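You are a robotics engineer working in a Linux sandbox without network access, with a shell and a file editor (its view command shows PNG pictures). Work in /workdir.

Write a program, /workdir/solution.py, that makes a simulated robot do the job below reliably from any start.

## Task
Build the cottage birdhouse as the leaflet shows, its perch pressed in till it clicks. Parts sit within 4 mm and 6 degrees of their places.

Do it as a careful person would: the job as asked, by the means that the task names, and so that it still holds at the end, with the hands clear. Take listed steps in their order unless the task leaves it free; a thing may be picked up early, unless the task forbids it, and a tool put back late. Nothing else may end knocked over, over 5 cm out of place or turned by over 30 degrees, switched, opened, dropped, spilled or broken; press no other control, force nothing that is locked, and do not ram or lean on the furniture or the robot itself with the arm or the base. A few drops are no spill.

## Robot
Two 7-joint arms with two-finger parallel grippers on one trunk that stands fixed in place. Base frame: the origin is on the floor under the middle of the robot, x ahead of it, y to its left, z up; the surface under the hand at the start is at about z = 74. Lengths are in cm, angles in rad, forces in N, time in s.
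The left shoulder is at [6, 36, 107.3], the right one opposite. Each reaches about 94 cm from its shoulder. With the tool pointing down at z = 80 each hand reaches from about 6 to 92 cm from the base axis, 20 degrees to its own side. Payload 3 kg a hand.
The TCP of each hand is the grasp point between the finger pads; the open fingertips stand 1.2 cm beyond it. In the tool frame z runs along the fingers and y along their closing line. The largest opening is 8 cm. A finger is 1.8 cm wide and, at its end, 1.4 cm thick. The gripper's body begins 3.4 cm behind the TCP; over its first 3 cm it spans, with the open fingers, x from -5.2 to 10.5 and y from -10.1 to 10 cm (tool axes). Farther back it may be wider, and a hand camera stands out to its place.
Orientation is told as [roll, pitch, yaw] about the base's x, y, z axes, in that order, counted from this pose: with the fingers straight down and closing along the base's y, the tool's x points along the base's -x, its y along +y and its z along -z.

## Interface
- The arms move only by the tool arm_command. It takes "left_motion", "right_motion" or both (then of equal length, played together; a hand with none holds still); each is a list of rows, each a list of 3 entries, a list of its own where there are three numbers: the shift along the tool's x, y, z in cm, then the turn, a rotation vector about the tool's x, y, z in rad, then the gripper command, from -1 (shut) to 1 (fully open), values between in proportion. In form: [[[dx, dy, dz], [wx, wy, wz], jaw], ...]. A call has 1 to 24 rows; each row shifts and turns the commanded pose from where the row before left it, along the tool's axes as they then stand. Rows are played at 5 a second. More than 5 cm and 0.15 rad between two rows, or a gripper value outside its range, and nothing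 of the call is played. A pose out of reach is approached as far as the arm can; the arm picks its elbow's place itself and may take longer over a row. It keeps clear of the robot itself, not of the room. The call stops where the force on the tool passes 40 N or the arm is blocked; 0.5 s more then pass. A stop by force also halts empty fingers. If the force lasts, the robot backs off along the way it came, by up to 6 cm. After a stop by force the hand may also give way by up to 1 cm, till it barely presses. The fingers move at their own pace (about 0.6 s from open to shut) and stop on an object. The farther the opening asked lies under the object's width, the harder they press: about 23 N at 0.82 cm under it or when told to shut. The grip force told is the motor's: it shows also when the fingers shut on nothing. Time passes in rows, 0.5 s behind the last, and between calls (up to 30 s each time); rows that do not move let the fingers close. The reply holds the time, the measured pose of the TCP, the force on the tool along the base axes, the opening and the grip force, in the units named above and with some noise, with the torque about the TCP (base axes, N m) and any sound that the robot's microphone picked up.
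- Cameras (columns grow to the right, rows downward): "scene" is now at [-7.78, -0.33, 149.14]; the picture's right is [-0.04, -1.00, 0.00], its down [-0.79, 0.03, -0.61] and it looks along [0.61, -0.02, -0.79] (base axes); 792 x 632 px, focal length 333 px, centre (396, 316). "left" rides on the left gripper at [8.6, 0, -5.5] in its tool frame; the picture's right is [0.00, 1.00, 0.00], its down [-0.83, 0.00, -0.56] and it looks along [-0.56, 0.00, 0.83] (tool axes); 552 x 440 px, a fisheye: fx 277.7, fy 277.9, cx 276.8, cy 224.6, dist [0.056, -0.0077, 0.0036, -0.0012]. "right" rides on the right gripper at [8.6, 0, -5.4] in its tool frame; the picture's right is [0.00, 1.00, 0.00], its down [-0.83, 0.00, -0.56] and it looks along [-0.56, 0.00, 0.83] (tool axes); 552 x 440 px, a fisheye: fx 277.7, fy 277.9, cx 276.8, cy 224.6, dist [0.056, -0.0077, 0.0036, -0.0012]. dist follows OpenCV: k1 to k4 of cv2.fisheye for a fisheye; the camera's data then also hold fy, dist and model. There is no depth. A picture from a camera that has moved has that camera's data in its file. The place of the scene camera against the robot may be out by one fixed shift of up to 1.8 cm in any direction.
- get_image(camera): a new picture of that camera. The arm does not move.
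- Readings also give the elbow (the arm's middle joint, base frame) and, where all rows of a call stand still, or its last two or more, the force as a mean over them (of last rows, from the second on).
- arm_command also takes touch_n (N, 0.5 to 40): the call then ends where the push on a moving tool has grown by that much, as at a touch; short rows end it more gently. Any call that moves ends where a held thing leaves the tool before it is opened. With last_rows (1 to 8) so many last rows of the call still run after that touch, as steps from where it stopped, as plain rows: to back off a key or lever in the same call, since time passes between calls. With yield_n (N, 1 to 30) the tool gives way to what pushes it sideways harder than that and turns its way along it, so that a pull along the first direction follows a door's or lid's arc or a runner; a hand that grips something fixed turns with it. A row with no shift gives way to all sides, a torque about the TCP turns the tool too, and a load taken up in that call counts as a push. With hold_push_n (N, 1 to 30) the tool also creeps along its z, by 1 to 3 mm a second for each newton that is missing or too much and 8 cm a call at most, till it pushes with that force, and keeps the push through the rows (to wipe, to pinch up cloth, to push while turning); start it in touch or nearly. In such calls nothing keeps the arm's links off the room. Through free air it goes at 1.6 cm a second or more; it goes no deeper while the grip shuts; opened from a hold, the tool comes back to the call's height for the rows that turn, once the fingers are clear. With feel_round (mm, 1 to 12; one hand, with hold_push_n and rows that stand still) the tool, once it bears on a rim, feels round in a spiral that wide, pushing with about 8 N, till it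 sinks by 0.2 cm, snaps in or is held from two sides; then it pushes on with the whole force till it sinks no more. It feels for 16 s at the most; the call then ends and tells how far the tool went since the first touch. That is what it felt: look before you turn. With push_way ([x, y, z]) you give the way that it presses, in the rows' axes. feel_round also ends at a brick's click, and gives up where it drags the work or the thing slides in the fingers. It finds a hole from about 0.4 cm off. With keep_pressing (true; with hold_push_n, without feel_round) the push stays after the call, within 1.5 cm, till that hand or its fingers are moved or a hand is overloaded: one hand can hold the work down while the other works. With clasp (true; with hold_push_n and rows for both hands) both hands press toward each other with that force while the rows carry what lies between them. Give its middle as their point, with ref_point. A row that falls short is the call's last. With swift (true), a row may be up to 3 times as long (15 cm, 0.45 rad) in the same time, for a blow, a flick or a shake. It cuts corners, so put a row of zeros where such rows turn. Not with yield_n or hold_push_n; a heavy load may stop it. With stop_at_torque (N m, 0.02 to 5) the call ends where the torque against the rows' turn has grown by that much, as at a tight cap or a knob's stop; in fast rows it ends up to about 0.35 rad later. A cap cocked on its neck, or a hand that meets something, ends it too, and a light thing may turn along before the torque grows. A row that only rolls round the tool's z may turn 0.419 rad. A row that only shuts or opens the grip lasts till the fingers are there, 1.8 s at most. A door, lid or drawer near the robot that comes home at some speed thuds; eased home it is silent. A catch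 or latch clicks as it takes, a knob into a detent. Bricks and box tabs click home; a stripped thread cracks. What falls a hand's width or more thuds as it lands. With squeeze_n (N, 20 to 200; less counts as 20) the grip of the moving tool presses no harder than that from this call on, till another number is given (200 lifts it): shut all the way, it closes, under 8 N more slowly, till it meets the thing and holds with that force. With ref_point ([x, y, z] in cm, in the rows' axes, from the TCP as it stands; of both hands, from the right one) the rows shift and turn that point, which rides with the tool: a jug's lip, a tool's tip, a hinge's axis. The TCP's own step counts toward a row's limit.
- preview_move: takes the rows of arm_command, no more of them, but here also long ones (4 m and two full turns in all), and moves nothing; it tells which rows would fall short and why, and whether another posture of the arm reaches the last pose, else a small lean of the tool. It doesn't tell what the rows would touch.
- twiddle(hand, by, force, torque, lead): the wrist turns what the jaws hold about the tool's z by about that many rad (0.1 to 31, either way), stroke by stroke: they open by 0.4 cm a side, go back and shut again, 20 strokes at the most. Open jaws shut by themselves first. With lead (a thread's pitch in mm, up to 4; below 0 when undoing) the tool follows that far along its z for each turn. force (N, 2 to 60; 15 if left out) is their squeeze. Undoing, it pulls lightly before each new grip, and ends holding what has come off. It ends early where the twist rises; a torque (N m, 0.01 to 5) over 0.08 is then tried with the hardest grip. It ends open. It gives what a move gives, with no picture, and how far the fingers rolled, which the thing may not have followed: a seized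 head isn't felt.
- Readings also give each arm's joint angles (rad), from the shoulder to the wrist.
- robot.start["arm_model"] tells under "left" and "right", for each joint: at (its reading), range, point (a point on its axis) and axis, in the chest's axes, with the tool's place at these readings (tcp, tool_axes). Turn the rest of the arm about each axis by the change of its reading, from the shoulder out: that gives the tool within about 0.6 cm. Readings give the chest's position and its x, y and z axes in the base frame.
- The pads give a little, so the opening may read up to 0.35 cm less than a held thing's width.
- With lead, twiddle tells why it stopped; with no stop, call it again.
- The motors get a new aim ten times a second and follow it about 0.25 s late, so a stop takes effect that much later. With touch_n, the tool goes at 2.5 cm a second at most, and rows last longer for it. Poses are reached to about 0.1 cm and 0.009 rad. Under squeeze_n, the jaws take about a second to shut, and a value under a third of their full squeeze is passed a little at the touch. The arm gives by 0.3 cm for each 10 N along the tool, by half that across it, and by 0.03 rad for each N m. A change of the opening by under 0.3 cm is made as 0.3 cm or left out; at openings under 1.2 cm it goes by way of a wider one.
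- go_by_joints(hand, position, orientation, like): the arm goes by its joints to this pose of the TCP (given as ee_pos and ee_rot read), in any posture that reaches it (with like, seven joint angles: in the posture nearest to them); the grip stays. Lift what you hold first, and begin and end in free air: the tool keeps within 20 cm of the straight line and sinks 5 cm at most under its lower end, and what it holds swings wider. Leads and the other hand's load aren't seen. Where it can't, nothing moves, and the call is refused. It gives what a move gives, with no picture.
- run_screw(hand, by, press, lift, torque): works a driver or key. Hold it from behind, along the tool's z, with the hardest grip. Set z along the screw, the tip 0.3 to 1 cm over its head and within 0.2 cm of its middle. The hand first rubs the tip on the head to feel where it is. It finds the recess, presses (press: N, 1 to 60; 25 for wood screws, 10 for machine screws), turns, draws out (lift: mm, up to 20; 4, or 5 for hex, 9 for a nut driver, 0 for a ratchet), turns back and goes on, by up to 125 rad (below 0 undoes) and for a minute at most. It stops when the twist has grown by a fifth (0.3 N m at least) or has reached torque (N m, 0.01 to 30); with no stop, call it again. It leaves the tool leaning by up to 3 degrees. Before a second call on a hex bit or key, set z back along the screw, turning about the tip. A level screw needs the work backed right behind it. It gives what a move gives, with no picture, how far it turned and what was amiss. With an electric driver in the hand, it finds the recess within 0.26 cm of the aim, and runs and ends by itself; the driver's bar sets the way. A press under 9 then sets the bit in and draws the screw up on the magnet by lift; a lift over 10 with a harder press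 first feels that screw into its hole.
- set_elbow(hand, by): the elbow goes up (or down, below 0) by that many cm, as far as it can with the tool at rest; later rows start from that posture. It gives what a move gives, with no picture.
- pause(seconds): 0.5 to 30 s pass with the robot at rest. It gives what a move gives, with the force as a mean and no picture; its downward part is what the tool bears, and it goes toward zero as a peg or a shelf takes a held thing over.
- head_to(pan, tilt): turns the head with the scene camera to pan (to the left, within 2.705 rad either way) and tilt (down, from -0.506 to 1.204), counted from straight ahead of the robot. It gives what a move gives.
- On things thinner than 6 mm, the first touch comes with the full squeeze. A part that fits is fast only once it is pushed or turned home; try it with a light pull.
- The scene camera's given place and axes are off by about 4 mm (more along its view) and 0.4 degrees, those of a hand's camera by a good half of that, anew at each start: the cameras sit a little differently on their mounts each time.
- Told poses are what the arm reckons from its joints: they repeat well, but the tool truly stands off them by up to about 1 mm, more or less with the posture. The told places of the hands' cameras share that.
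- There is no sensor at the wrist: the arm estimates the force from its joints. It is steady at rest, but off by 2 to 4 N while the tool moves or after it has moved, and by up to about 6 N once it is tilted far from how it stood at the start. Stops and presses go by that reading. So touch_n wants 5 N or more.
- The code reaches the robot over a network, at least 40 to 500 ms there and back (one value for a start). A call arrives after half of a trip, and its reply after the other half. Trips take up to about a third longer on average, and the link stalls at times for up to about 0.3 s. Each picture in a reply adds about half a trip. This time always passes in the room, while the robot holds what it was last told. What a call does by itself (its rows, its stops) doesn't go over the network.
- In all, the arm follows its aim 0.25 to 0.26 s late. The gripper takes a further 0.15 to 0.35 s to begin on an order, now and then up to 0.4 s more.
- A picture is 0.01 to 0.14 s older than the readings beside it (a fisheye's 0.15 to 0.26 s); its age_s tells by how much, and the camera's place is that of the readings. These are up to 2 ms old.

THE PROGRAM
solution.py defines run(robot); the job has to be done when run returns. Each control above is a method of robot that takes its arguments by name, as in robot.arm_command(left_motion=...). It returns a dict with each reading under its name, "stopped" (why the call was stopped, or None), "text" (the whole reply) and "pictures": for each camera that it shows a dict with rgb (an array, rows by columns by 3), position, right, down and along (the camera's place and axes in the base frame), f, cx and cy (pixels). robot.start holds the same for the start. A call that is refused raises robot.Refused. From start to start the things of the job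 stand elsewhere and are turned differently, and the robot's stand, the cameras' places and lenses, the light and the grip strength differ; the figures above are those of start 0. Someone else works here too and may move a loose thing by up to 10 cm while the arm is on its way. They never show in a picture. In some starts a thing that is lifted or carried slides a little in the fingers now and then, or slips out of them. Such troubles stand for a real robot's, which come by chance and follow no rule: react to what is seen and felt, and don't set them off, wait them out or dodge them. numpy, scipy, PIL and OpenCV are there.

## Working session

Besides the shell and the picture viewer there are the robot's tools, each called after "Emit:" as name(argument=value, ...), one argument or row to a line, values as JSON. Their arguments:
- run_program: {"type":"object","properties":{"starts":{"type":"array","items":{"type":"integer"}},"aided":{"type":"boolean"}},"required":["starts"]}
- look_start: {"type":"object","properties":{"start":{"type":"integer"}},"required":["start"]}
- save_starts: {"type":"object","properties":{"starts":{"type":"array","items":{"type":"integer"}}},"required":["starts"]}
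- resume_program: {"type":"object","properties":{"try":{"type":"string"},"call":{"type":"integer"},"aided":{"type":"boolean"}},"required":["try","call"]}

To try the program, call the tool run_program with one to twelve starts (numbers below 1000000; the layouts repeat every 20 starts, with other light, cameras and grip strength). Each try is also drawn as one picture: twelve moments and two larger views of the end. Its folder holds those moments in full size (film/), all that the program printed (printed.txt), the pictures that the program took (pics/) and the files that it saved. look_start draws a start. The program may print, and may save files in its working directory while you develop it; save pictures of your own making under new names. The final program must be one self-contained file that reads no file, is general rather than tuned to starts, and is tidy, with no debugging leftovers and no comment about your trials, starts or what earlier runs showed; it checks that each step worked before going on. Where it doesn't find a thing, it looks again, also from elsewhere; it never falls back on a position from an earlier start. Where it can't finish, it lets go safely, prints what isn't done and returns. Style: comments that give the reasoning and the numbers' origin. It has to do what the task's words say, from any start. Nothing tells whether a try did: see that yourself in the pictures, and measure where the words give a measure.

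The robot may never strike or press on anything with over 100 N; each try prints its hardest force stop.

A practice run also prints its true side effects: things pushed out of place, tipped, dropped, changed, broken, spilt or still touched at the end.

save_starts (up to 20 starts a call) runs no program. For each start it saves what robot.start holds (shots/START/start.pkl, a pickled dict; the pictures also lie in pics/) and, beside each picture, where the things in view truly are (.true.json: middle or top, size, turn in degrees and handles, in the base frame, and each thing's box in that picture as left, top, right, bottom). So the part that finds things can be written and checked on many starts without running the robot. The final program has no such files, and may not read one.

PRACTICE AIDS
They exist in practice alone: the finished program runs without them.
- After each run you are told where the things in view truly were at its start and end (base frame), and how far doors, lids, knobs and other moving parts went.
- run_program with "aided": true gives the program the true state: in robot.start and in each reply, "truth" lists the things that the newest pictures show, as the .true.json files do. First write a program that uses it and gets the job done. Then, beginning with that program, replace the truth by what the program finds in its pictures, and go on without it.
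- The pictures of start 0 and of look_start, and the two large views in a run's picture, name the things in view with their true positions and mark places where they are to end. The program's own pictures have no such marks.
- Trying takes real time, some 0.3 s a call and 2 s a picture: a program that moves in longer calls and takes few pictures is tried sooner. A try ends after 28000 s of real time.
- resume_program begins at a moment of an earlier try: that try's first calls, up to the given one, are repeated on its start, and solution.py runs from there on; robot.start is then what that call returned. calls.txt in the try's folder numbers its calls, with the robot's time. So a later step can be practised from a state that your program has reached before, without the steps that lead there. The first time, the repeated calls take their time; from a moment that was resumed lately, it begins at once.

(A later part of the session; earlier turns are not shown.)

```bash
cd /workdir; grep why runs/037_start317/log.txt | head -40; ls runs/037_start317 | head -40; wc -l src/*.py
```

```text
   . why left True [np.float64(3.4)] [] [ 0.    -0.     1.    74.604]
   . why right False [np.float64(3.8)] [np.float64(0.9)] [ 0.    -0.     1.    74.604]
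   . why left True [np.float64(3.4)] [] [ 0.     0.     1.    74.602]
   . why right False [np.float64(3.8)] [np.float64(0.8)] [ 0.     0.     1.    74.602]
calls.pkl
calls.txt
film
film.png
log.txt
perch419.pkl
perch474.pkl
pics
printed.txt
solution.py
states.pkl
views.pkl
   321 src/10_geom.py
   199 src/20_kit.py
   164 src/30_vision.py
   182 src/40_find.py
   264 src/50_arm.py
   355 src/60_bench.py
   254 src/70_hands.py
   376 src/80_job.py
  2115 total
```

```bash
cd /workdir; cat src/80_job.py
```

```text
# --------------------------------------------------------------------------------------------------------- the job

# A step of the leaflet: the hand that does it, the part, its seat on the base, and how far it goes down into that.
# From the front a held fence looks 0.7 mm farther off than it is, so it is aimed that much to the rear.
Step = collections.namedtuple('Step', 'side shape seat depth')
ENTRANCE_SEAT, ROOF_SEAT = flat(0, -2.5, 0), HOUSE @ shift(z=PEAK + ROOF_THICK)
STEPS = [Step('right', CAKE, raised(CAKE_HOLE, -WELL), WELL), Step('right', PLUG, raised(HOUSE, -WELL), WELL),
         *[Step('left', POST, socket, TENON) for socket in SOCKETS], Step('left', GABLE, flat(0, 7.5, 0), POST_TOP),
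         *[Step('left', WINDOW, flat(x, 2.5, 0, 90 * DEG), POST_TOP) for x in (5.5, -5.5)],
         Step('left', ENTRANCE, ENTRANCE_SEAT, POST_TOP), Step('right', PERCH, ENTRANCE_SEAT @ BOSS, PERCH_TENON),
         *[Step('right', FENCE, slot @ shift(0, 0.07, -SLOT_DEPTH), SLOT_DEPTH) for slot in SLOTS],
         Step('right', ROOF, ROOF_SEAT, 1.6), Step('right', FINCH, ROOF_SEAT, PEG)]
SMALL = (CAKE, PLUG, PERCH, FINCH)           # the parts that lie about loose and are easily moved out of the way
# While the perch is pressed in, the open fingers of the other hand stand behind the rear posts, at about its height. That
# hand leans away from the gable, and less so where the arm would not reach. It comes down from HOVER.
BACKINGS = [tool_at((0, 10.0, 8.5), 90 * DEG, lean * DEG) for lean in (20, 12)]
HOVER = shift(0, 1.0, 7)


class Job(Hands):
    """The steps of the leaflet."""

    clicked = False                          # whether the perch was heard to click

    def loose(self, shape):
        return [thing for thing in self.every(shape) if thing.holder is not self.base]

    def targets(self, task):
        """Where a step's part may go, and from which side. The finch goes in whichever way round suits the arm."""
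        turns = ANY_TURN if task.shape is FINCH else [np.eye(4)]
        return [self.base.pose @ task.seat @ T for T in turns], -self.base.pose[:3, 1] if task.shape is PERCH else Z

    def fits(self, thing, pose, room, spared=()):
        """Would the thing lie on the table at this pose, with that much room round it?"""
        return within(carry(pose, thing.shape.corners)[:, :2], self.table, 2.5) and all(
            gap(thing.shape, pose, other.shape, other.pose, room) >= room
            for other in self.things if other is not thing and other not in spared and other.holder not in spared)

    def backing(self, arm, strain=2.4):
        """The pose, in the base's frame, in which that arm can back the house; None if there is none."""
        for T, limit in zip(BACKINGS, (1.2, strain)):
            tool, way = self.base.pose @ T, self.way(arm, arm.homes[0], arm.lookout, self.base.pose @ HOVER @ T, 8)
            if way and way.strain < limit and arm.posture(tool) is not None and min(
                    self.room(arm, tool, 8, self.riders(self.base)), self.arm_room(arm, arm.posture(tool))) > 1.5:
                return T
        return None

    def able(self, task, thing):
        """Yields each arm that can get a step's part to its seat, the handier first, with the grasps that allow it."""
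        targets, way = self.targets(task)
        for arm in sorted(self.arms, key=lambda arm: arm.side != task.side):
            if task.shape is not PERCH or self.backing(self.partner(arm)) is not None:
                grasps = [grasp for grasp in task.shape.grasps
                          if any(any(self.options(arm, thing, target, grasp, way)) for target in targets)]
                if grasps:
                    yield arm, grasps

    def can_take(self, arm, thing, grasps):
        return any(any(self.options(arm, thing, thing.pose, grasp)) for grasp in grasps)

    def can_move(self, thing):
        return any(self.can_take(arm, thing, thing.shape.handles or thing.shape.grasps) for arm in self.arms)

    def rehearse(self, site, under):
        """Goes through the job in thought, with the base at `site` and the parts that lie `under` it gone. Returns the
        small parts to be moved first and those to be moved at their turn, or None if the hands would lack room."""
        before, everything = [(thing, thing.local, thing.holder) for thing in self.things], self.things
        first, later = list(under), []
        self.base.local, self.things = site, [thing for thing in everything if thing not in under]
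        try:
            for task in STEPS:
                things = [t for t in everything if t.shape is task.shape and t.holder is not self.base]
                thing = next((t for arm, grasps in self.able(task, things[0]) for t in things
                              if t in under or self.can_take(arm, t, grasps)), None)
                if thing is None:
                    thing = things[0]
                    if task.shape not in SMALL or not any(self.able(task, thing)):
                        _DBG['why'] = task.shape.name, any(self.able(task, things[0]))  #dbg
                        return None
                    (later if self.can_move(thing) else first).append(thing)
                thing.local, thing.holder = task.seat, self.base
                self.things += [thing] * (thing not in self.things)
            return first, later
        finally:
            self.things = everything
            for thing, local, holder in before:
                thing.local, thing.holder = local, holder

    def choose_site(self):
        """The perch goes in from the front, so the base has to face the robot, where both arms reach well: that is
        round x = 53, y = -1. Returns the site and the parts that have to be moved first."""
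        here = levelled(BASE, self.base.pose)
        sites = [here] + [flat(x, y, here[2, 3], yaw * DEG) for x in range(45, 68, 2) for y in range(-25, 14, 2)
                          for yaw in range(-180, 1, 15)]
        small = [thing for thing in self.things if thing.shape in SMALL]
        movable = [thing for thing in small if self.can_move(thing)]
        on_top = [thing for thing in small if gap(BASE, here, thing.shape, thing.pose, 0.2) < 0.2]
        ranked = []
        for site in sites:
            x, y, askew = *site[:2, 3], abs(wrap(yaw_of(site) + 90 * DEG))
            if askew < 91 * DEG and self.fits(self.base, site, 1.5, small):
                ranked.append((((x - 53) / 5) ** 2 + abs(y + 1) / 5 + askew / (15 * DEG) + (site is not here), site))
        best, cost = None, np.inf
        for price, site in sorted(ranked, key=lambda r: r[0]):
            # Moving a part aside counts as much as 10 cm off the best place. A near thing is not worth more thought.
            under = [t for t in small if gap(BASE, site, t.shape, t.pose, 1.5) < 1.5 or t in on_top]
            if price + 2 * len(under) < cost - 1 and set(under) <= set(movable):
                moves = self.rehearse(site, under)
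                price += 2 * sum(map(len, moves)) if moves else np.inf
                # The base will not stand exactly there, so a site at the edge of what can be done is a poor one.
                for x, y in itertools.product((-0.7, 0.7), repeat=2):
                    if price < cost and not self.rehearse(shift(x, y) @ site, under):
                        price += 4
                if price < cost:
                    best, cost = (site, [t for t in moves[0] if t in movable]), price
        if best is None:
            raise Trouble('there is no room for the house')
        return best

    def spots(self, thing, rest, site, holds):
        """Yields poses in which a part would rest in nobody's way, and be easy to take with the house at `site`. It has
        to get there in one of the `holds`, which are pairs of an arm and a grasp."""
        shape, house = thing.shape, Thing(HOUSE_SPACE, site)
        holds = [(arm, grasp) for arm, grasp in holds if from_above(shape, rest, grasp)]
        if not holds:
            return
        # What counts there is a grip for the job, or else one that can tip it onto a better side.
        better = list(itertools.takewhile(lambda T: T is not rest, shape.rests + shape.falls))
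        tipping = [g for g in shape.handles if any(from_above(shape, T, g) for T in better)]
        grasps = next(filter(None, ([g for g in kind if from_above(shape, rest, g)]
                                    for kind in (shape.grasps, tipping, [grasp for _, grasp in holds]))))
        headings = np.array([heading(tool) for grasp in grasps for tool in from_above(shape, rest, grasp)])
        centred, now = shift(*-carry(rest, shape.middle)[:2]) @ rest, yaw_of(thing.pose @ inv(rest))
        # It is best not carried far, and turned so that the hand can come with little turn of its wrist.
        places = sorted(itertools.product(range(36, 76, 3), range(-75, 76, 3), np.arange(8) * 45 * DEG),
                        key=lambda p: np.hypot(*(p[:2] - thing.middle[:2])) / 10 + abs(wrap(p[2] - now)) / 2 +
                        min(wrap(headings + p[2]) ** 2))
        large = [other for other in self.things if other.shape not in SMALL] + [house]
        # If it can be helped, it leaves room for the hand round the other small parts, too.
        for (room, elbow_room, limit), (x, y, yaw) in itertools.product(((3.0, 8.0, 3), (2.0, 4.0, 9)), places[:2500]):
            pose, arm = flat(x, y, 0, yaw) @ centred, self.left if y > 10 else self.right
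            self.things.append(house)
            good = self.fits(thing, pose, room) and self.fits(thing, pose, elbow_room, large) and any(
                cost < limit for grasp in grasps for cost, _ in self.options(arm, thing, pose, grasp))
            self.things.remove(house)
            if good and any(any(self.options(arm, thing, pose, grasp)) for arm, grasp in holds):
                yield pose

    def set_aside(self, thing, site):
        """Lays a part down elsewhere, on the best of its sides that it can be tipped onto."""
        shape = thing.shape
        self.park_both()
        holds = [(arm, grasp) for arm in self.arms for grasp in shape.handles or shape.grasps
                 if self.can_take(arm, thing, [grasp])]
        for rest in shape.rests + shape.falls:
            with contextlib.suppress(OutOfReach):
                return self.move(thing, list(itertools.islice(self.spots(thing, rest, site, holds), 8)))
        raise OutOfReach(f'there is no way to move the {thing.name}')

    def put_back(self, arm):
        """Sets the held thing down where it lay, or else on a free spot."""
        thing = arm.load
        grasp = Grasp(inv(thing.local), arm.width, arm.width + 1.0)
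        spots = (pose for rest in thing.shape.rests + thing.shape.falls
                 for pose in self.spots(thing, rest, self.base.pose, [(arm, grasp)]))
        for pose in itertools.chain([] if leans(thing.shape, thing.origin) else [thing.origin], spots):
            for _, tool in self.options(arm, thing, pose, grasp):
                return self.lay_down(arm, tool @ thing.local)
        raise Trouble(f'there is nowhere to put the {thing.name} down')

    def place_base(self):
        for arm in self.arms:
            self.retire(arm)
        site, blocking = self.choose_site()
        dbg('site', site[:2, 3], round(yaw_of(site) / DEG), [t.name for t in blocking])  #dbg
        for thing in blocking:
            self.set_aside(thing, site)
        for _ in range(4):
            distance, angle = apart(self.base.pose, site)
            if distance < 0.8 and angle < 4 * DEG:
                return
            try:
                self.move(self.base, [site])
            except OutOfReach:               # the wrist can't do a half turn in one go; the base is square enough for two
                self.move(self.base, [site @ T for T in QUARTER_TURNS[1::2]])
        raise Trouble('the base does not get to its place')

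    def take(self, task):
        """Picks up a part for a step, and returns the arm that holds it."""
        targets, way = self.targets(task)
        for attempt in range(4):
            self.park_both()
            # A part that has got out of its rack may be in the way, so it goes first.
            things = [thing for thing in self.loose(task.shape) if not thing.holder] or self.loose(task.shape)
            choices = []
            for arm, grasps in self.able(task, things[0]):
                for thing in things:
                    plan = self.plan(arm, thing, targets, grasps, way)
                    if plan:
                        choices.append((plan.cost + 4 * (arm.side != task.side), arm, thing, grasps))
                        break
            # A loose part that can't be taken as it lies, or at which the hand has failed twice, is laid elsewhere.
            failures = sum(np.linalg.norm(T[:3, 3] - things[0].middle) < 5 for T in self.failures)
            if not things[0].holder and (not choices and attempt < 3 or failures > 1 and attempt == 0):
                with contextlib.suppress(OutOfReach):
                    self.set_aside(things[0], self.base.pose)
                    continue
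            if not choices:
                break
            _, arm, thing, grasps = min(choices, key=lambda choice: choice[0])
            self.fetch(arm, thing, targets, grasps, way)
            return arm
        raise OutOfReach(f'there is no way to take the {task.shape.name}')

    def fit(self, task):
        """Does one step of the leaflet."""
        def seat_for(pose):
            return min((task.seat @ T for T in ANY_TURN), key=lambda T: apart(self.base.pose @ T, pose)[1])

        for thing in self.loose(task.shape):                       # a part may have dropped right into its seat
            if not thing.holder and apart(thing.pose, self.base.pose @ task.seat)[0] < 0.35 and thing.pose[2, 2] > 0.995:
                thing.seat = seat_for(thing.pose)
                return thing.put(thing.pose, self.base)
        arm = next((arm for arm in self.arms if arm.load), None) or self.take(task)
        thing, seat = arm.load, seat_for(arm.load.goal)
        self.park(self.partner(arm))
        if task.shape is PERCH:
            self.press_perch(arm)
        else:
            self.insert(arm, seat, task.depth, self.every(ROOF) if task.shape is FINCH else [
                post for post in self.every(POST) if task.depth == POST_TOP and apart(post.seat, seat)[0] < 6])
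        self.check_seat(arm, thing, seat)

    def press_perch(self, arm):
        """The house slides at 8 N and the perch takes up to 25 N, so the other hand stands behind the house."""
        helper, wall = self.partner(arm), self.every(ENTRANCE)[0]
        out = -self.base.pose[:3, 1]
        self.travel(arm, shift(*(4 * out)) @ wall.pose @ BOSS @ inv(arm.load.local))
        self.sight(arm, [wall])
        backing, out = self.backing(helper, 3.6), -self.base.pose[:3, 1]
        backing = BACKINGS[-1] if backing is None else backing     # it may yet get there out of another posture
        self.travel(helper, self.base.pose @ HOVER @ backing, 8)
        try:
            helper.go(self.base.pose @ shift(0, 1.0, 0) @ backing, 0.6, touch_n=7)
            helper.go(self.base.pose @ backing, 0.3)
            clicks = arm.clicks
            self.enter_boss(arm, wall, out)
            # Steps of 2 mm add about 5 N each. The robot would stop by itself at 40 N.
            rest = arm.reading('force') @ out - 7
            for _ in range(14):
                if arm.clicks > clicks or arm.reading('force') @ out - rest > 32:
                    break
                arm.glide(shift(*(-0.2 * out)) @ arm.aim, 0.2)
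                dbg('press', arm.pose[:3, 3], arm.reading('force'), arm.reply[helper.side + '_force'], arm.opening)  #dbg
            if arm.clicks == clicks:
                arm.feel_round(-out, 30)
            self.clicked = arm.clicks > clicks
            arm.glide(shift(*((0.3 if self.clicked else 3) * out)) @ arm.pose, 0.2)
            if not self.clicked:
                raise Trouble('the perch does not click')
            self.release(arm, out, 3)
        finally:
            helper.glide(shift(*(-1.0 * out)) @ helper.aim, 0.5)
            helper.glide(helper.lifted(helper.aim, helper.aim[2, 3] + 9), 2.0)
            self.park(helper)

    def enter_boss(self, arm, wall, out):
        """Brings the perch's tenon into its hole, as far as it goes with a light push."""
        perch, start, clicks = arm.load, PERCH_TENON + 0.3, arm.clicks
        arm.settle(shift(*(start * out)) @ wall.pose @ BOSS @ inv(perch.local))
        for attempt, (z, x) in enumerate(NUDGES[1:]):
            self.line_up(arm, lambda: wall.pose @ BOSS @ shift(x, 0, z), (0, PERCH_TENON, 0), start, out, [wall])
            before = arm.aim
            if arm.feel(-out, start + 0.3, 0.1, 7) > 0.6 and attempt % 3 == 2:
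                arm.feel_round(-out, 9)
            if arm.clicks > clicks:
                return
            # The house may have slid, so the picture has to tell how far the tenon is in.
            self.base.local = self.measure([arm.look()], {self.base: LYING}, (12, 8, 5, 3, 2))[self.base][1]
            dbg('perch', (inv(wall.pose @ BOSS) @ perch.pose)[:3, 3], arm.reading('force'))  #dbg
            if (inv(wall.pose @ BOSS) @ perch.pose)[1, 3] > -0.4:
                return
            arm.glide(before, 0.4)
        arm.go(shift(*(2 * out)) @ arm.aim, 1.0)
        raise Trouble('the perch does not find its hole')

    def turn_finch(self):
        """Turns the finch on its peg till it sits across the ridge as in the leaflet."""
        finch = self.every(FINCH)[0]
        for _ in range(3):
            if finch.holder is not self.base:
                self.fit(STEPS[-1])
            if abs(yaw_of(finch.local)) < 3 * DEG:
                return
            target = upright(self.base.pose @ shift(*finch.local[:3, 3]), finch.pose)
            arm = next((arm for arm in (self.right, self.left) if self.plan(arm, finch, [target], FINCH_TWIST)), None)
            if arm is None:
                raise OutOfReach('there is no way to turn the finch')
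            self.park(self.partner(arm))
            self.seize(arm, finch, [target], FINCH_TWIST)
            goal = about(arm.aim[:3, 3], turn(Z, yaw_of(self.base.pose) - yaw_of(finch.pose))) @ arm.aim
            arch = arm.arch(arm.joints, arm.aim, goal, 0)
            try:
                for T in arch.path[1:] if arch else ():
                    arm.go(T, 2.0)
            finally:
                self.release(arm)
            self.check_seat(arm, finch, ROOF_SEAT @ turn(Z, yaw_of(finch.local)))
        raise Trouble('the finch does not turn')

    def steps(self):
        counts = collections.Counter()
        steps = [('survey', self.survey), ('base', self.place_base)]
        for task in STEPS:
            counts[task.shape] += 1
            number = str(counts[task.shape]) if sum(s.shape is task.shape for s in STEPS) > 1 else ''
            steps.append((f'{task.shape.name} {number}'.strip(), functools.partial(self.fit, task)))
        return steps + [('turn of the finch', self.turn_finch)]

    def recover(self, afresh):
        """Gets the hands off whatever they may touch, and finds what has been lost. To begin `afresh`, a part is put
        back, and will be taken in another way; but not a wall, which might topple."""
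        for arm in self.arms:
            if not arm.load and arm.jaw == -1:
                arm.grip(arm.width + 1.0)
            if arm.pose[2, 3] < TABLE + 30:
                arm.glide(arm.lifted(arm.aim, arm.aim[2, 3] + 6), 1.0, touch_n=10)
        for thing in self.things:
            if thing.lost:
                self.seek(thing)
        for arm in self.arms:
            if arm.load and afresh and arm.load.shape not in (GABLE, WINDOW, ENTRANCE):
                self.failures.append(arm.load.goal @ inv(arm.load.local))
                self.put_back(arm)

    def attempt(self, name, action, tries=7):
        """Tries a step till it has worked. Tells whether it has."""
        for k in range(tries):
            try:
                if k:
                    self.recover(k % 3 == 0)
                action()
                return True
            except Exception as error:       # whatever it is, the hands have to be brought to a safe end
                isinstance(error, (Trouble, self.robot.Refused)) or dbg(__import__('traceback').format_exc())  #dbg
                print(f'{name}: {error}')
        return False

    def retire(self, arm):
        """Takes a hand out of the way; what it still holds goes back to where it came from."""
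        if arm.load:
            self.put_back(arm)
        self.park(arm)

    def let_go(self, arm):
        """The last resort: lowers what a hand holds till it rests on something, and opens there."""
        if arm.load:
            arm.feel(-Z, arm.pose[2, 3] - TABLE, 0.5, 7)
            self.release(arm)
        self.park(arm)

    def work(self, steps):
        """Each step builds on those before it, so the work ends at the first that can't be done."""
        undone = [name for name, _ in itertools.dropwhile(lambda step: self.attempt(*step), steps)]
        for arm in self.arms:
            any(self.attempt(f'{arm.side} hand', functools.partial(end, arm), 2) for end in (self.retire, self.let_go))
        if not self.clicked and 'perch' not in undone:
            undone.append('the click of the perch')
        print('Not done: ' + ', '.join(undone) if undone else 'The birdhouse is built.')


def run(robot):
    job = Job(robot)
    job.work(job.steps())
```

```bash
cd /workdir; cat src/60_bench.py
```

```text
# ----------------------------------------------------------------------------------------- knowing where things are

# How far a thing may be from where it is thought to be: a shift and a turn along the axes of what carries it.
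LYING = (0.3, 0.3, 0.03, 0.002, 0.002, 0.03)           # on the table, it can only slide and turn
HELD = (0.05, 0.03, 0.03, 0.008, 0.005, 0.008)         # between the pads, it sits much as it was gripped,
SLID = (0.08, 0.03, 0.15, 0.008, 0.005, 0.008)         # unless it has slid along them
TURNED = (0.3, 0.03, 0.3, 0.008, 0.04, 0.008)          # or has turned about their closing line
PITCHED = (0.15, 0.15, 0.15, 0.06, 0.02, 0.06)         # or, if it is round, about another axis
SEATED = (0.05, 0.05, 0.03, 0.003, 0.003, 0.04)        # in its seat, it has only the joint's play
RACKED = (0.06, 0.04, 0.02, 0.025, 0.005, 0.008)       # the racks' slots let a part lean
TUMBLED = (0.4, 0.4, 0.4, 0.1, 0.1, 0.1)               # after a fall, it may lean any way
KNOWN = (1e-4,) * 6


class Bench:
    """The two arms, and what is known of the things on the table."""

    def __init__(self, robot):
        self.robot, self.things = robot, []
        self.left, self.right = self.arms = Arm(robot, 'left'), Arm(robot, 'right')
        self.base = self.table = None
        self.head_shift = np.zeros(3)        # correction of the scene camera's told place

    def every(self, shape):
        return [thing for thing in self.things if thing.shape is shape]

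    def partner(self, arm):
        return self.left if arm is self.right else self.right

    def riders(self, holder):
        return [thing for thing in self.things if thing.holder is holder]

    def overview(self):
        view = View(self.robot.get_image(camera='scene')['pictures']['scene'])
        view.pose = shift(*self.head_shift) @ view.pose
        view.screens = [(shape, arm.pose) for arm in self.arms for shape in (HAND, fingers(arm.opening))]
        return view

    def lookouts(self):
        """Sets of views of the table: first from the side, then with each hand farther in and out."""
        self.park_both()
        yield [self.overview(), self.left.look(), self.right.look()]
        for arm, x, y in ((self.right, 48, -12), (self.right, 66, -30), (self.left, 52, 15), (self.right, 44, -55)):
            self.travel(arm, tool_at((x, y, 107), 0, 25 * DEG))
            view = arm.look()
            self.park(arm)
            yield [view]

    def survey(self):
        """Finds everything on the table: roughly at first, and again when the base's true place is known."""
        self.things, self.base = [], None
        self.take_stock()
        self.calibrate(self.left if self.base.middle[1] > 10 else self.right)
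        self.things = [self.base]
        self.take_stock()

    def take_stock(self):
        """Finds what is not known yet. Large things go first, so that their colours can't pass for small ones."""
        missing = [shape for shape in (BASE, ROOF, WALL_RACK, POST_RACK, FENCE_RACK, LEAFLET, CAKE, FINCH, PLUG, PERCH)
                   if not self.every(shape)]
        for views in self.lookouts():
            if len(views) > 1:
                self.set_head_right(*views)
            for shape in list(missing):
                pose = find(shape, self.searches(views, self.things))
                if pose is not None:
                    missing.remove(shape)
                    thing = Thing(shape, pose)
                    self.things += [thing] + [Thing(part, T, thing) for part, T in shape.stock]
            if not set(missing) - {LEAFLET}:
                self.base = self.every(BASE)[0]
                return
        raise Trouble('not found: ' + ', '.join(shape.name for shape in missing))

    def set_head_right(self, scene, *hands):
        """The scene camera may be 2 cm off its told place. The base, as the hands have seen it, shows by how much."""
        self.table = Search(scene).table()
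        pose = self.base.pose if self.base else find(BASE, self.searches(hands, ()))
        if pose is not None:
            x, support = align([(scene, BASE, scene.screens)], lambda x: [inv(shift(*x) @ scene.pose) @ pose], [1, 1, 1],
                               (10, 8, 5, 3, 2))
            if support[0] > 0.6:
                self.head_shift, scene.pose = self.head_shift + x, shift(*x) @ scene.pose
                self.table = Search(scene).table()

    def measure(self, views, spreads, reaches=(6, 4, 2, 2)):
        """Fits things to views; `spreads` maps each to how far off it may be. What rides on a thing goes with it.
        Returns for each the share of its edges that the two best views bear out, and its new pose in its holder."""
        things = list(spreads)
        frames = [np.eye(4) if thing.holder in self.arms else
                  shift(*carry(thing.local, (0, 0, 0) if thing.holder else thing.shape.middle)) for thing in things]

        def local(thing, x):
            if thing not in spreads:
                return thing.local
            k = things.index(thing)
            return frames[k] @ step(x[6 * k:6 * k + 6]) @ inv(frames[k]) @ thing.local

        def pose(thing, x, view):
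            if thing.holder in self.arms:
                return (view.tool if thing.holder is view.arm else thing.holder.pose) @ local(thing, x)
            return local(thing, x) if thing.holder is None else pose(thing.holder, x, view) @ local(thing, x)

        def screens(thing, view):
            eye, still = view.pose[:3, 3], np.zeros(6 * len(things))
            far = np.linalg.norm(thing.middle - eye) + thing.shape.radius
            hand = list(view.screens)
            if view.arm and thing.holder is view.arm:              # its ends show between the pads, so they get no margin
                hand[0] = fingers(round(view.arm.opening + 0.4, 1)), view.tool
            return hand + [(other.shape, pose(other, still, view)) for other in self.things
                           if other is not thing and np.linalg.norm(other.middle - eye) - other.shape.radius < far]

        pairs = list(itertools.product(things, views))
        x, support = align([(view, thing.shape, screens(thing, view)) for thing, view in pairs],
                           lambda x: [inv(view.pose) @ pose(thing, x, view) for thing, view in pairs],
                           np.concatenate(list(spreads.values())), reaches)
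        support = np.sort(support.reshape(len(things), -1))[:, -2:].mean(axis=1)
        len(things) > 1 and dbg('fit', getattr(views[0], 'n', ''), *[f'| {t.name} {s:.2f} ' + ' '.join('%.2f' % v for v in x[6 * k:6 * k + 3]) + ' r ' + ' '.join('%d' % (1e3 * v) for v in x[6 * k + 3:6 * k + 6]) for k, (t, s) in enumerate(zip(things, support)) if spreads[t] is not KNOWN and (k < 2 or len(things) < 5 or s < .6)])  #dbg
        return {thing: (support[k], local(thing, x)) for k, thing in enumerate(things)}

    def searches(self, views, known, anywhere=False):
        """The views, ready for a search by colours that leaves out what the `known` things hide."""
        for view in views:
            view.search = view.search or Search(view, self.table)
            view.search.reopen([(thing.shape, thing.pose) for thing in known], anywhere)
        return [view.search for view in views]

    def lookalikes(self, thing):
        """The other things whose colours could pass for this one's."""
        def tints(shape):
            own = shape.patches[:1] if shape.stock else shape.patches
            return {'wood' if colour in ('cork', 'rack') else colour for colour, _ in own}
        return [other for other in self.things
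                if other is not thing and (other.shape is LEAFLET or tints(other.shape) & tints(thing.shape))]

    def identify(self, thing, views):
        """Seeks a thing however it lies. Returns the support of its edges, the agreement of its colours, and its pose."""
        searches, fits = self.searches(views, self.lookalikes(thing)), [(0, 0, 0, None)]
        before = thing.local, thing.holder
        # It may as well have dropped back to where it came from, or to where it was going.
        for guess in find_fallen(thing.shape, searches) + [T for T in (thing.origin, thing.goal) if T is not None]:
            for T in [np.eye(4)] + thing.shape.mistakes:
                thing.put(guess @ T)
                pose = levelled(thing.shape, self.measure(views, {thing: TUMBLED}, (8, 5, 3, 2))[thing][1])
                thing.put(pose)
                support, pose = self.measure(views, {thing: LYING}, (3, 2))[thing]
                colours = agreement(thing.shape, searches, pose, np.eye(4))
                fits.append((support + colours + 0.1 * (not leans(thing.shape, pose)), support, colours, pose))
        thing.local, thing.holder = before
        _DBG['fits'] = fits  #dbg
        return max(fits, key=lambda fit: fit[0])[1:]

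    def locate(self, view, thing, bar=0.6):
        """Measures a thing together with what it stands in, or what stands in it: first as one, then each part for
        itself. Returns those of them that the picture shows; for that, the thing's edges and colours must reach `bar`."""
        whole = thing.holder or thing
        riders, before = self.riders(whole), whole.local
        turns = [np.eye(4)] + whole.shape.mistakes * (whole is not self.base)   # of the base, too little is seen for that
        starts = [levelled(whole.shape, before @ T) for T in turns]
        if whole is not self.base or not riders:                   # a silhouette leads from farther off than the edges do
            middle = shift(*carry(starts[0], whole.shape.middle))
            _, place, rest = climb(whole.shape, self.searches([view], self.lookalikes(whole), True), middle,
                                   inv(middle) @ starts[0], (0, 1, 5))
            if apart(place, middle)[0] < 2.6:                      # at half a rack's pitch, a part passes for the next
                starts += [levelled(whole.shape, place @ rest @ T) for T in turns]

        def colours(thing):
            return agreement(thing.shape, self.searches([view], self.lookalikes(thing), True), thing.pose, np.eye(4))

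        for rider in riders:
            rider.local = rider.seat
        tries = []
        for whole.local in starts:
            fits = self.measure([view], {whole: LYING, **dict.fromkeys(riders, KNOWN)}, (12, 8, 5, 3, 2))
            whole.local = fits[whole][1]
            tries.append((np.mean([support for support, _ in fits.values()]) + 2 * colours(whole), fits))
        fits = max(tries, key=lambda t: t[0])[1]
        whole.local = fits[whole][1]
        if riders:
            play = SEATED if whole is self.base else RACKED
            fits = self.measure([view], {whole: LYING, **dict.fromkeys(riders, play)}, (10, 6, 3, 2, 2))
            whole.local = fits[whole][1]
        if whole.shape.stock and thing is not whole:               # its top may lean farther than one fit reaches
            for lean in (0.03, -0.03):
                thing.local = thing.seat @ turn(X, lean)
                fits[thing] = max(fits[thing], self.measure([view], {thing: RACKED})[thing], key=lambda fit: fit[0])
        thing.local = fits[thing][1]
        # A part that is there shows at least 0.7 of its edges; its empty seat may show 0.4 of them, but not its colour.
        shown = {other: fits[other][0] > 0.5 for other in fits}
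        shown[thing] = fits[thing][0] + min(0.4 * colours(thing), 0.3) > bar
        dbg('locate', getattr(view, 'n', ''), thing.name, round(fits[thing][0], 2), round(colours(thing), 2), np.round([t[0] for t in tries], 2), shown[thing])  #dbg
        for rider in riders:
            rider.local = fits[rider][1] if shown[rider] else rider.seat
        if not any(shown.values()):
            whole.local = before
        elif whole.shape.turns is ANY_TURN:                        # the turn of a round thing can't be seen
            whole.local = whole.local @ turn(Z, -yaw_of(inv(before) @ whole.local))
        return [other for other in fits if shown[other]]

    def relocate(self, arm, thing):
        """Measures a thing; if it isn't where it was, it is sought. Tells whether it was found at the first look.
        A fit that has caught on the wrong edges reaches up to 0.8, so a thing that isn't plain to see is sought once."""
        whole = thing.holder or thing
        doubtful = whole is not self.base or not self.riders(whole)
        seen = self.locate(arm.look(), thing, 0.88 if doubtful and not whole.sought else 0.6)
        if thing not in seen:
            self.seek(thing if seen and (whole.sought or not doubtful) else whole)
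        else:
            whole.sought = False
        return thing in seen

    def circle(self, arm, point, stations):
        """Views of a point from those of the stations, given as (yaw, lean, distance), that the hand can get to."""
        views = []
        for yaw, lean, distance in stations:
            for extra in (0, 5, 10):
                T = arm.eye_on(point, distance + extra, -arm.sign * yaw * DEG, lean * DEG)
                if arm.posture(T) is not None and min(self.room(arm, T), self.arm_room(arm, arm.posture(T))) > 2.5:
                    self.travel(arm, T)
                    views.append(arm.look())
                    break
        return views

    def close_views(self, thing):
        """Views of where a thing is thought to be, from far enough to clear it however it stands."""
        views, point = [], np.r_[thing.middle[:2], TABLE + 2]
        for arm in sorted(self.arms, key=lambda arm: -arm.sign * (point[1] - 5)):
            if len(views) < 2 and not arm.load:
                self.park(self.partner(arm))
                if not arm.calibrated and thing is not self.base:
                    self.calibrate(arm)
                views += self.circle(arm, point, ((0, 25, 30), (-55, 0, 30), (55, 0, 30), (130, 10, 30)))
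        return views

    def seek(self, thing):
        """Finds a thing that has fallen or been moved: round where it was last, or else anywhere on the table."""
        thing.put(flat(*thing.pose[:2, 3], 0, yaw_of(thing.pose)) @ thing.shape.rests[0])
        thing.lost = True
        for views in itertools.chain([self.close_views(thing)], self.lookouts()):
            for again in (True, False):
                support, colours, pose = self.identify(thing, views) if views else (0, 0, None)
                dbg('seek', thing.name, [getattr(v, 'n', '') for v in views], round(support, 2), round(colours, 2), None if pose is None else (carry(pose, thing.shape.middle).round(1), pose[2, :3].round(2), levelled(thing.shape, pose) is not pose))  #dbg
                if colours < 0.3:
                    break
                thing.put(pose)
                if support > 0.5 and sum(np.linalg.norm(view.pose[:3, 3] - thing.middle) < 42 for view in views) > 1:
                    thing.lost, thing.sought = False, True
                    return
                views = self.close_views(thing) if again else []
        raise Lost(thing, 'is not to be found')

    def calibrate(self, arm):
        """Finds the true place of a hand's camera from views of the base that it takes from all sides. If the base is
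        out of its reach as yet, the told place has to do for the time being."""
        views = self.circle(arm, self.base.pose[:3, 3].copy(), ((0, 10, 36), (0, 25, 22), (60, 15, 22), (120, 15, 22),
                                                                (170, 0, 28), (-60, 15, 22), (-90, -10, 28), (0, 0, 23)))
        if len(views) > 2:
            if not self.locate(views[0], self.base):
                raise Lost(self.base)
            pose = levelled(BASE, self.base.pose)
            others = [(thing.shape, thing.pose) for thing in self.things if thing is not self.base]
            x, support = align([(view, BASE, view.screens + others) for view in views],
                               lambda x: [inv(view.pose @ step(x[6:])) @ pose @ step(x[:6]) for view in views],
                               (0.5, 0.5, 0.1, 0.002, 0.002, 0.03) + (0.3,) * 3 + (0.006,) * 3, (12, 8, 5, 3, 2, 2))
            dbg('calib', arm.side, x.round(3), support.round(2))  #dbg
            if np.median(support) < 0.6:
                raise Lost(self.base, f'does not agree with the views of the {arm.side} camera')
            self.base.local, arm.mount, arm.calibrated = pose @ step(x[:6]), arm.mount @ step(x[6:]), True
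        self.park(arm)

    # ----------------------------------------------------------------------------------------------- moving about

    def obstacles(self, arm, spared=()):
        return [(t.shape, t.pose) for t in self.things if t not in spared and arm not in (t.holder, t.carrier)] + [
            (HAND, self.partner(arm).aim)]

    def headroom(self, points):
        """How far points are from the table's top and from the porch's wall, which is 18 to 20 cm to its right."""
        return np.minimum(points[:, 2] - TABLE, points[:, 1] - (-70 if self.table is None else self.table[0, 1] - 16))

    def room(self, arm, tool, opening=None, spared=(), limit=3.0):
        """The least gap between the hand at `tool`, with what it holds, and all but the `spared` things."""
        bodies = [(HAND, tool), (fingers(arm.opening if opening is None else opening), tool)]
        if arm.load:
            bodies += [(t.shape, tool @ inv(arm.pose) @ t.pose) for t in [arm.load] + self.riders(arm.load)]
        return min(self.headroom(carry(tool, HAND.corners)).min(),
                   *(gap(*body, *other, limit) for other in self.obstacles(arm, spared) for body in bodies))

    def arm_room(self, arm, joints):
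        """The same for wrist and forearm at these joint angles."""
        balls, radii, other, limit = arm.chain.balls(joints), Chain.BALLS[:, 2], self.partner(arm), 3.0
        post = np.hypot(*(balls - other.chain.shoulder).T[:2])     # the robot stops 22 cm short of the other arm's root
        gaps = [(cdist(carry(pose, shape.skin), balls) - radii).min() for shape, pose in self.obstacles(arm)
                if (cdist([carry(pose, shape.middle)], balls) - radii).min() < shape.radius + limit]
        return min(limit, (self.headroom(balls) - radii).min(), post.min() - 22, *gaps,
                   (cdist(other.chain.balls(other.joints), balls) - radii - radii[:, None]).min())

    def way(self, arm, joints, start, goal, opening=None):
        """The lowest arch that clears everything by 2 cm, or a higher one if that spares the joints; else None."""
        best = None
        # Between a high and a low pose the way slopes, down to 8 cm over the low one. The arm reaches farther there.
        low, high = sorted([start[2, 3], goal[2, 3]])
        for height in np.arange(min(high, low + 8), 124, 2.0):
            arch = arm.arch(joints, start, goal, height)
            if arch and (best is None or arch.strain < best.strain - 0.6) and self.room(arm, arch.path[0], opening) > 2 \
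                    and all(self.room(arm, T, opening) > 2 and self.arm_room(arm, q) > 1.5 for T, q in arch.crossing):
                best = arch
                if best.strain < 2:
                    break
        return best

    def follow(self, arm, arch, goal, opening=None):
        arm.go(arch.path[0], slack=1.5)
        if opening is not None:
            arm.set_jaws(opening)
        for T in arch.path[1:]:
            arm.go(T, slack=1.5)
        arm.go(goal)
        dbg('joints', (arm.joints - arch.joints).round(2), round(arch.strain, 2)) if np.abs(arm.joints - arch.joints).max() > .25 else 0  #dbg

    def travel(self, arm, goal, opening=None):
        """Goes up, across and down to `goal`; if need be by way of the lookout, where it can change its posture."""
        arch = self.way(arm, arm.joints, arm.aim, goal, opening)
        if (arch is None or arch.strain > 3.6) and not (arm.load and arm.load is self.base):
            ways = [self.way(arm, q, arm.lookout, goal, opening) for q in arm.homes]
            strains = [way.strain if way else np.inf for way in ways]
            if min(strains) < (arch.strain - 1 if arch else np.inf):
                dbg('detour', arch and arch.strain, strains)  #dbg
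                self.park(arm, int(np.argmin(strains)))
                arch = self.way(arm, arm.joints, arm.aim, goal, opening)
        if arch is None:
            raise Trouble(f'there is no clear way for the {arm.side} hand')
        self.follow(arm, arch, goal, opening)

    def park(self, arm, home=0):
        """Takes a hand to its lookout. Turning to and fro lets the elbow wander, so that is set right there, too."""
        if max(apart(arm.aim, arm.lookout)) > 0.2:
            arch = self.way(arm, arm.joints, arm.aim, arm.lookout)
            try:
                if arch:
                    self.follow(arm, arch, arm.lookout)
            except Lost:
                raise
            except Trouble:
                arch = None
            if arch is None:                 # no straight way leads out of this posture, but one by the joints does
                arm.glide(arm.lifted(arm.aim, 112), 2.0, touch_n=10)
        if max(apart(arm.aim, arm.lookout)) > 0.2 or np.abs(arm.joints - arm.homes[home]).max() > 0.2:
            arm.go_home(home)

    def park_both(self):
        for arm in self.arms:
            self.park(arm)
```

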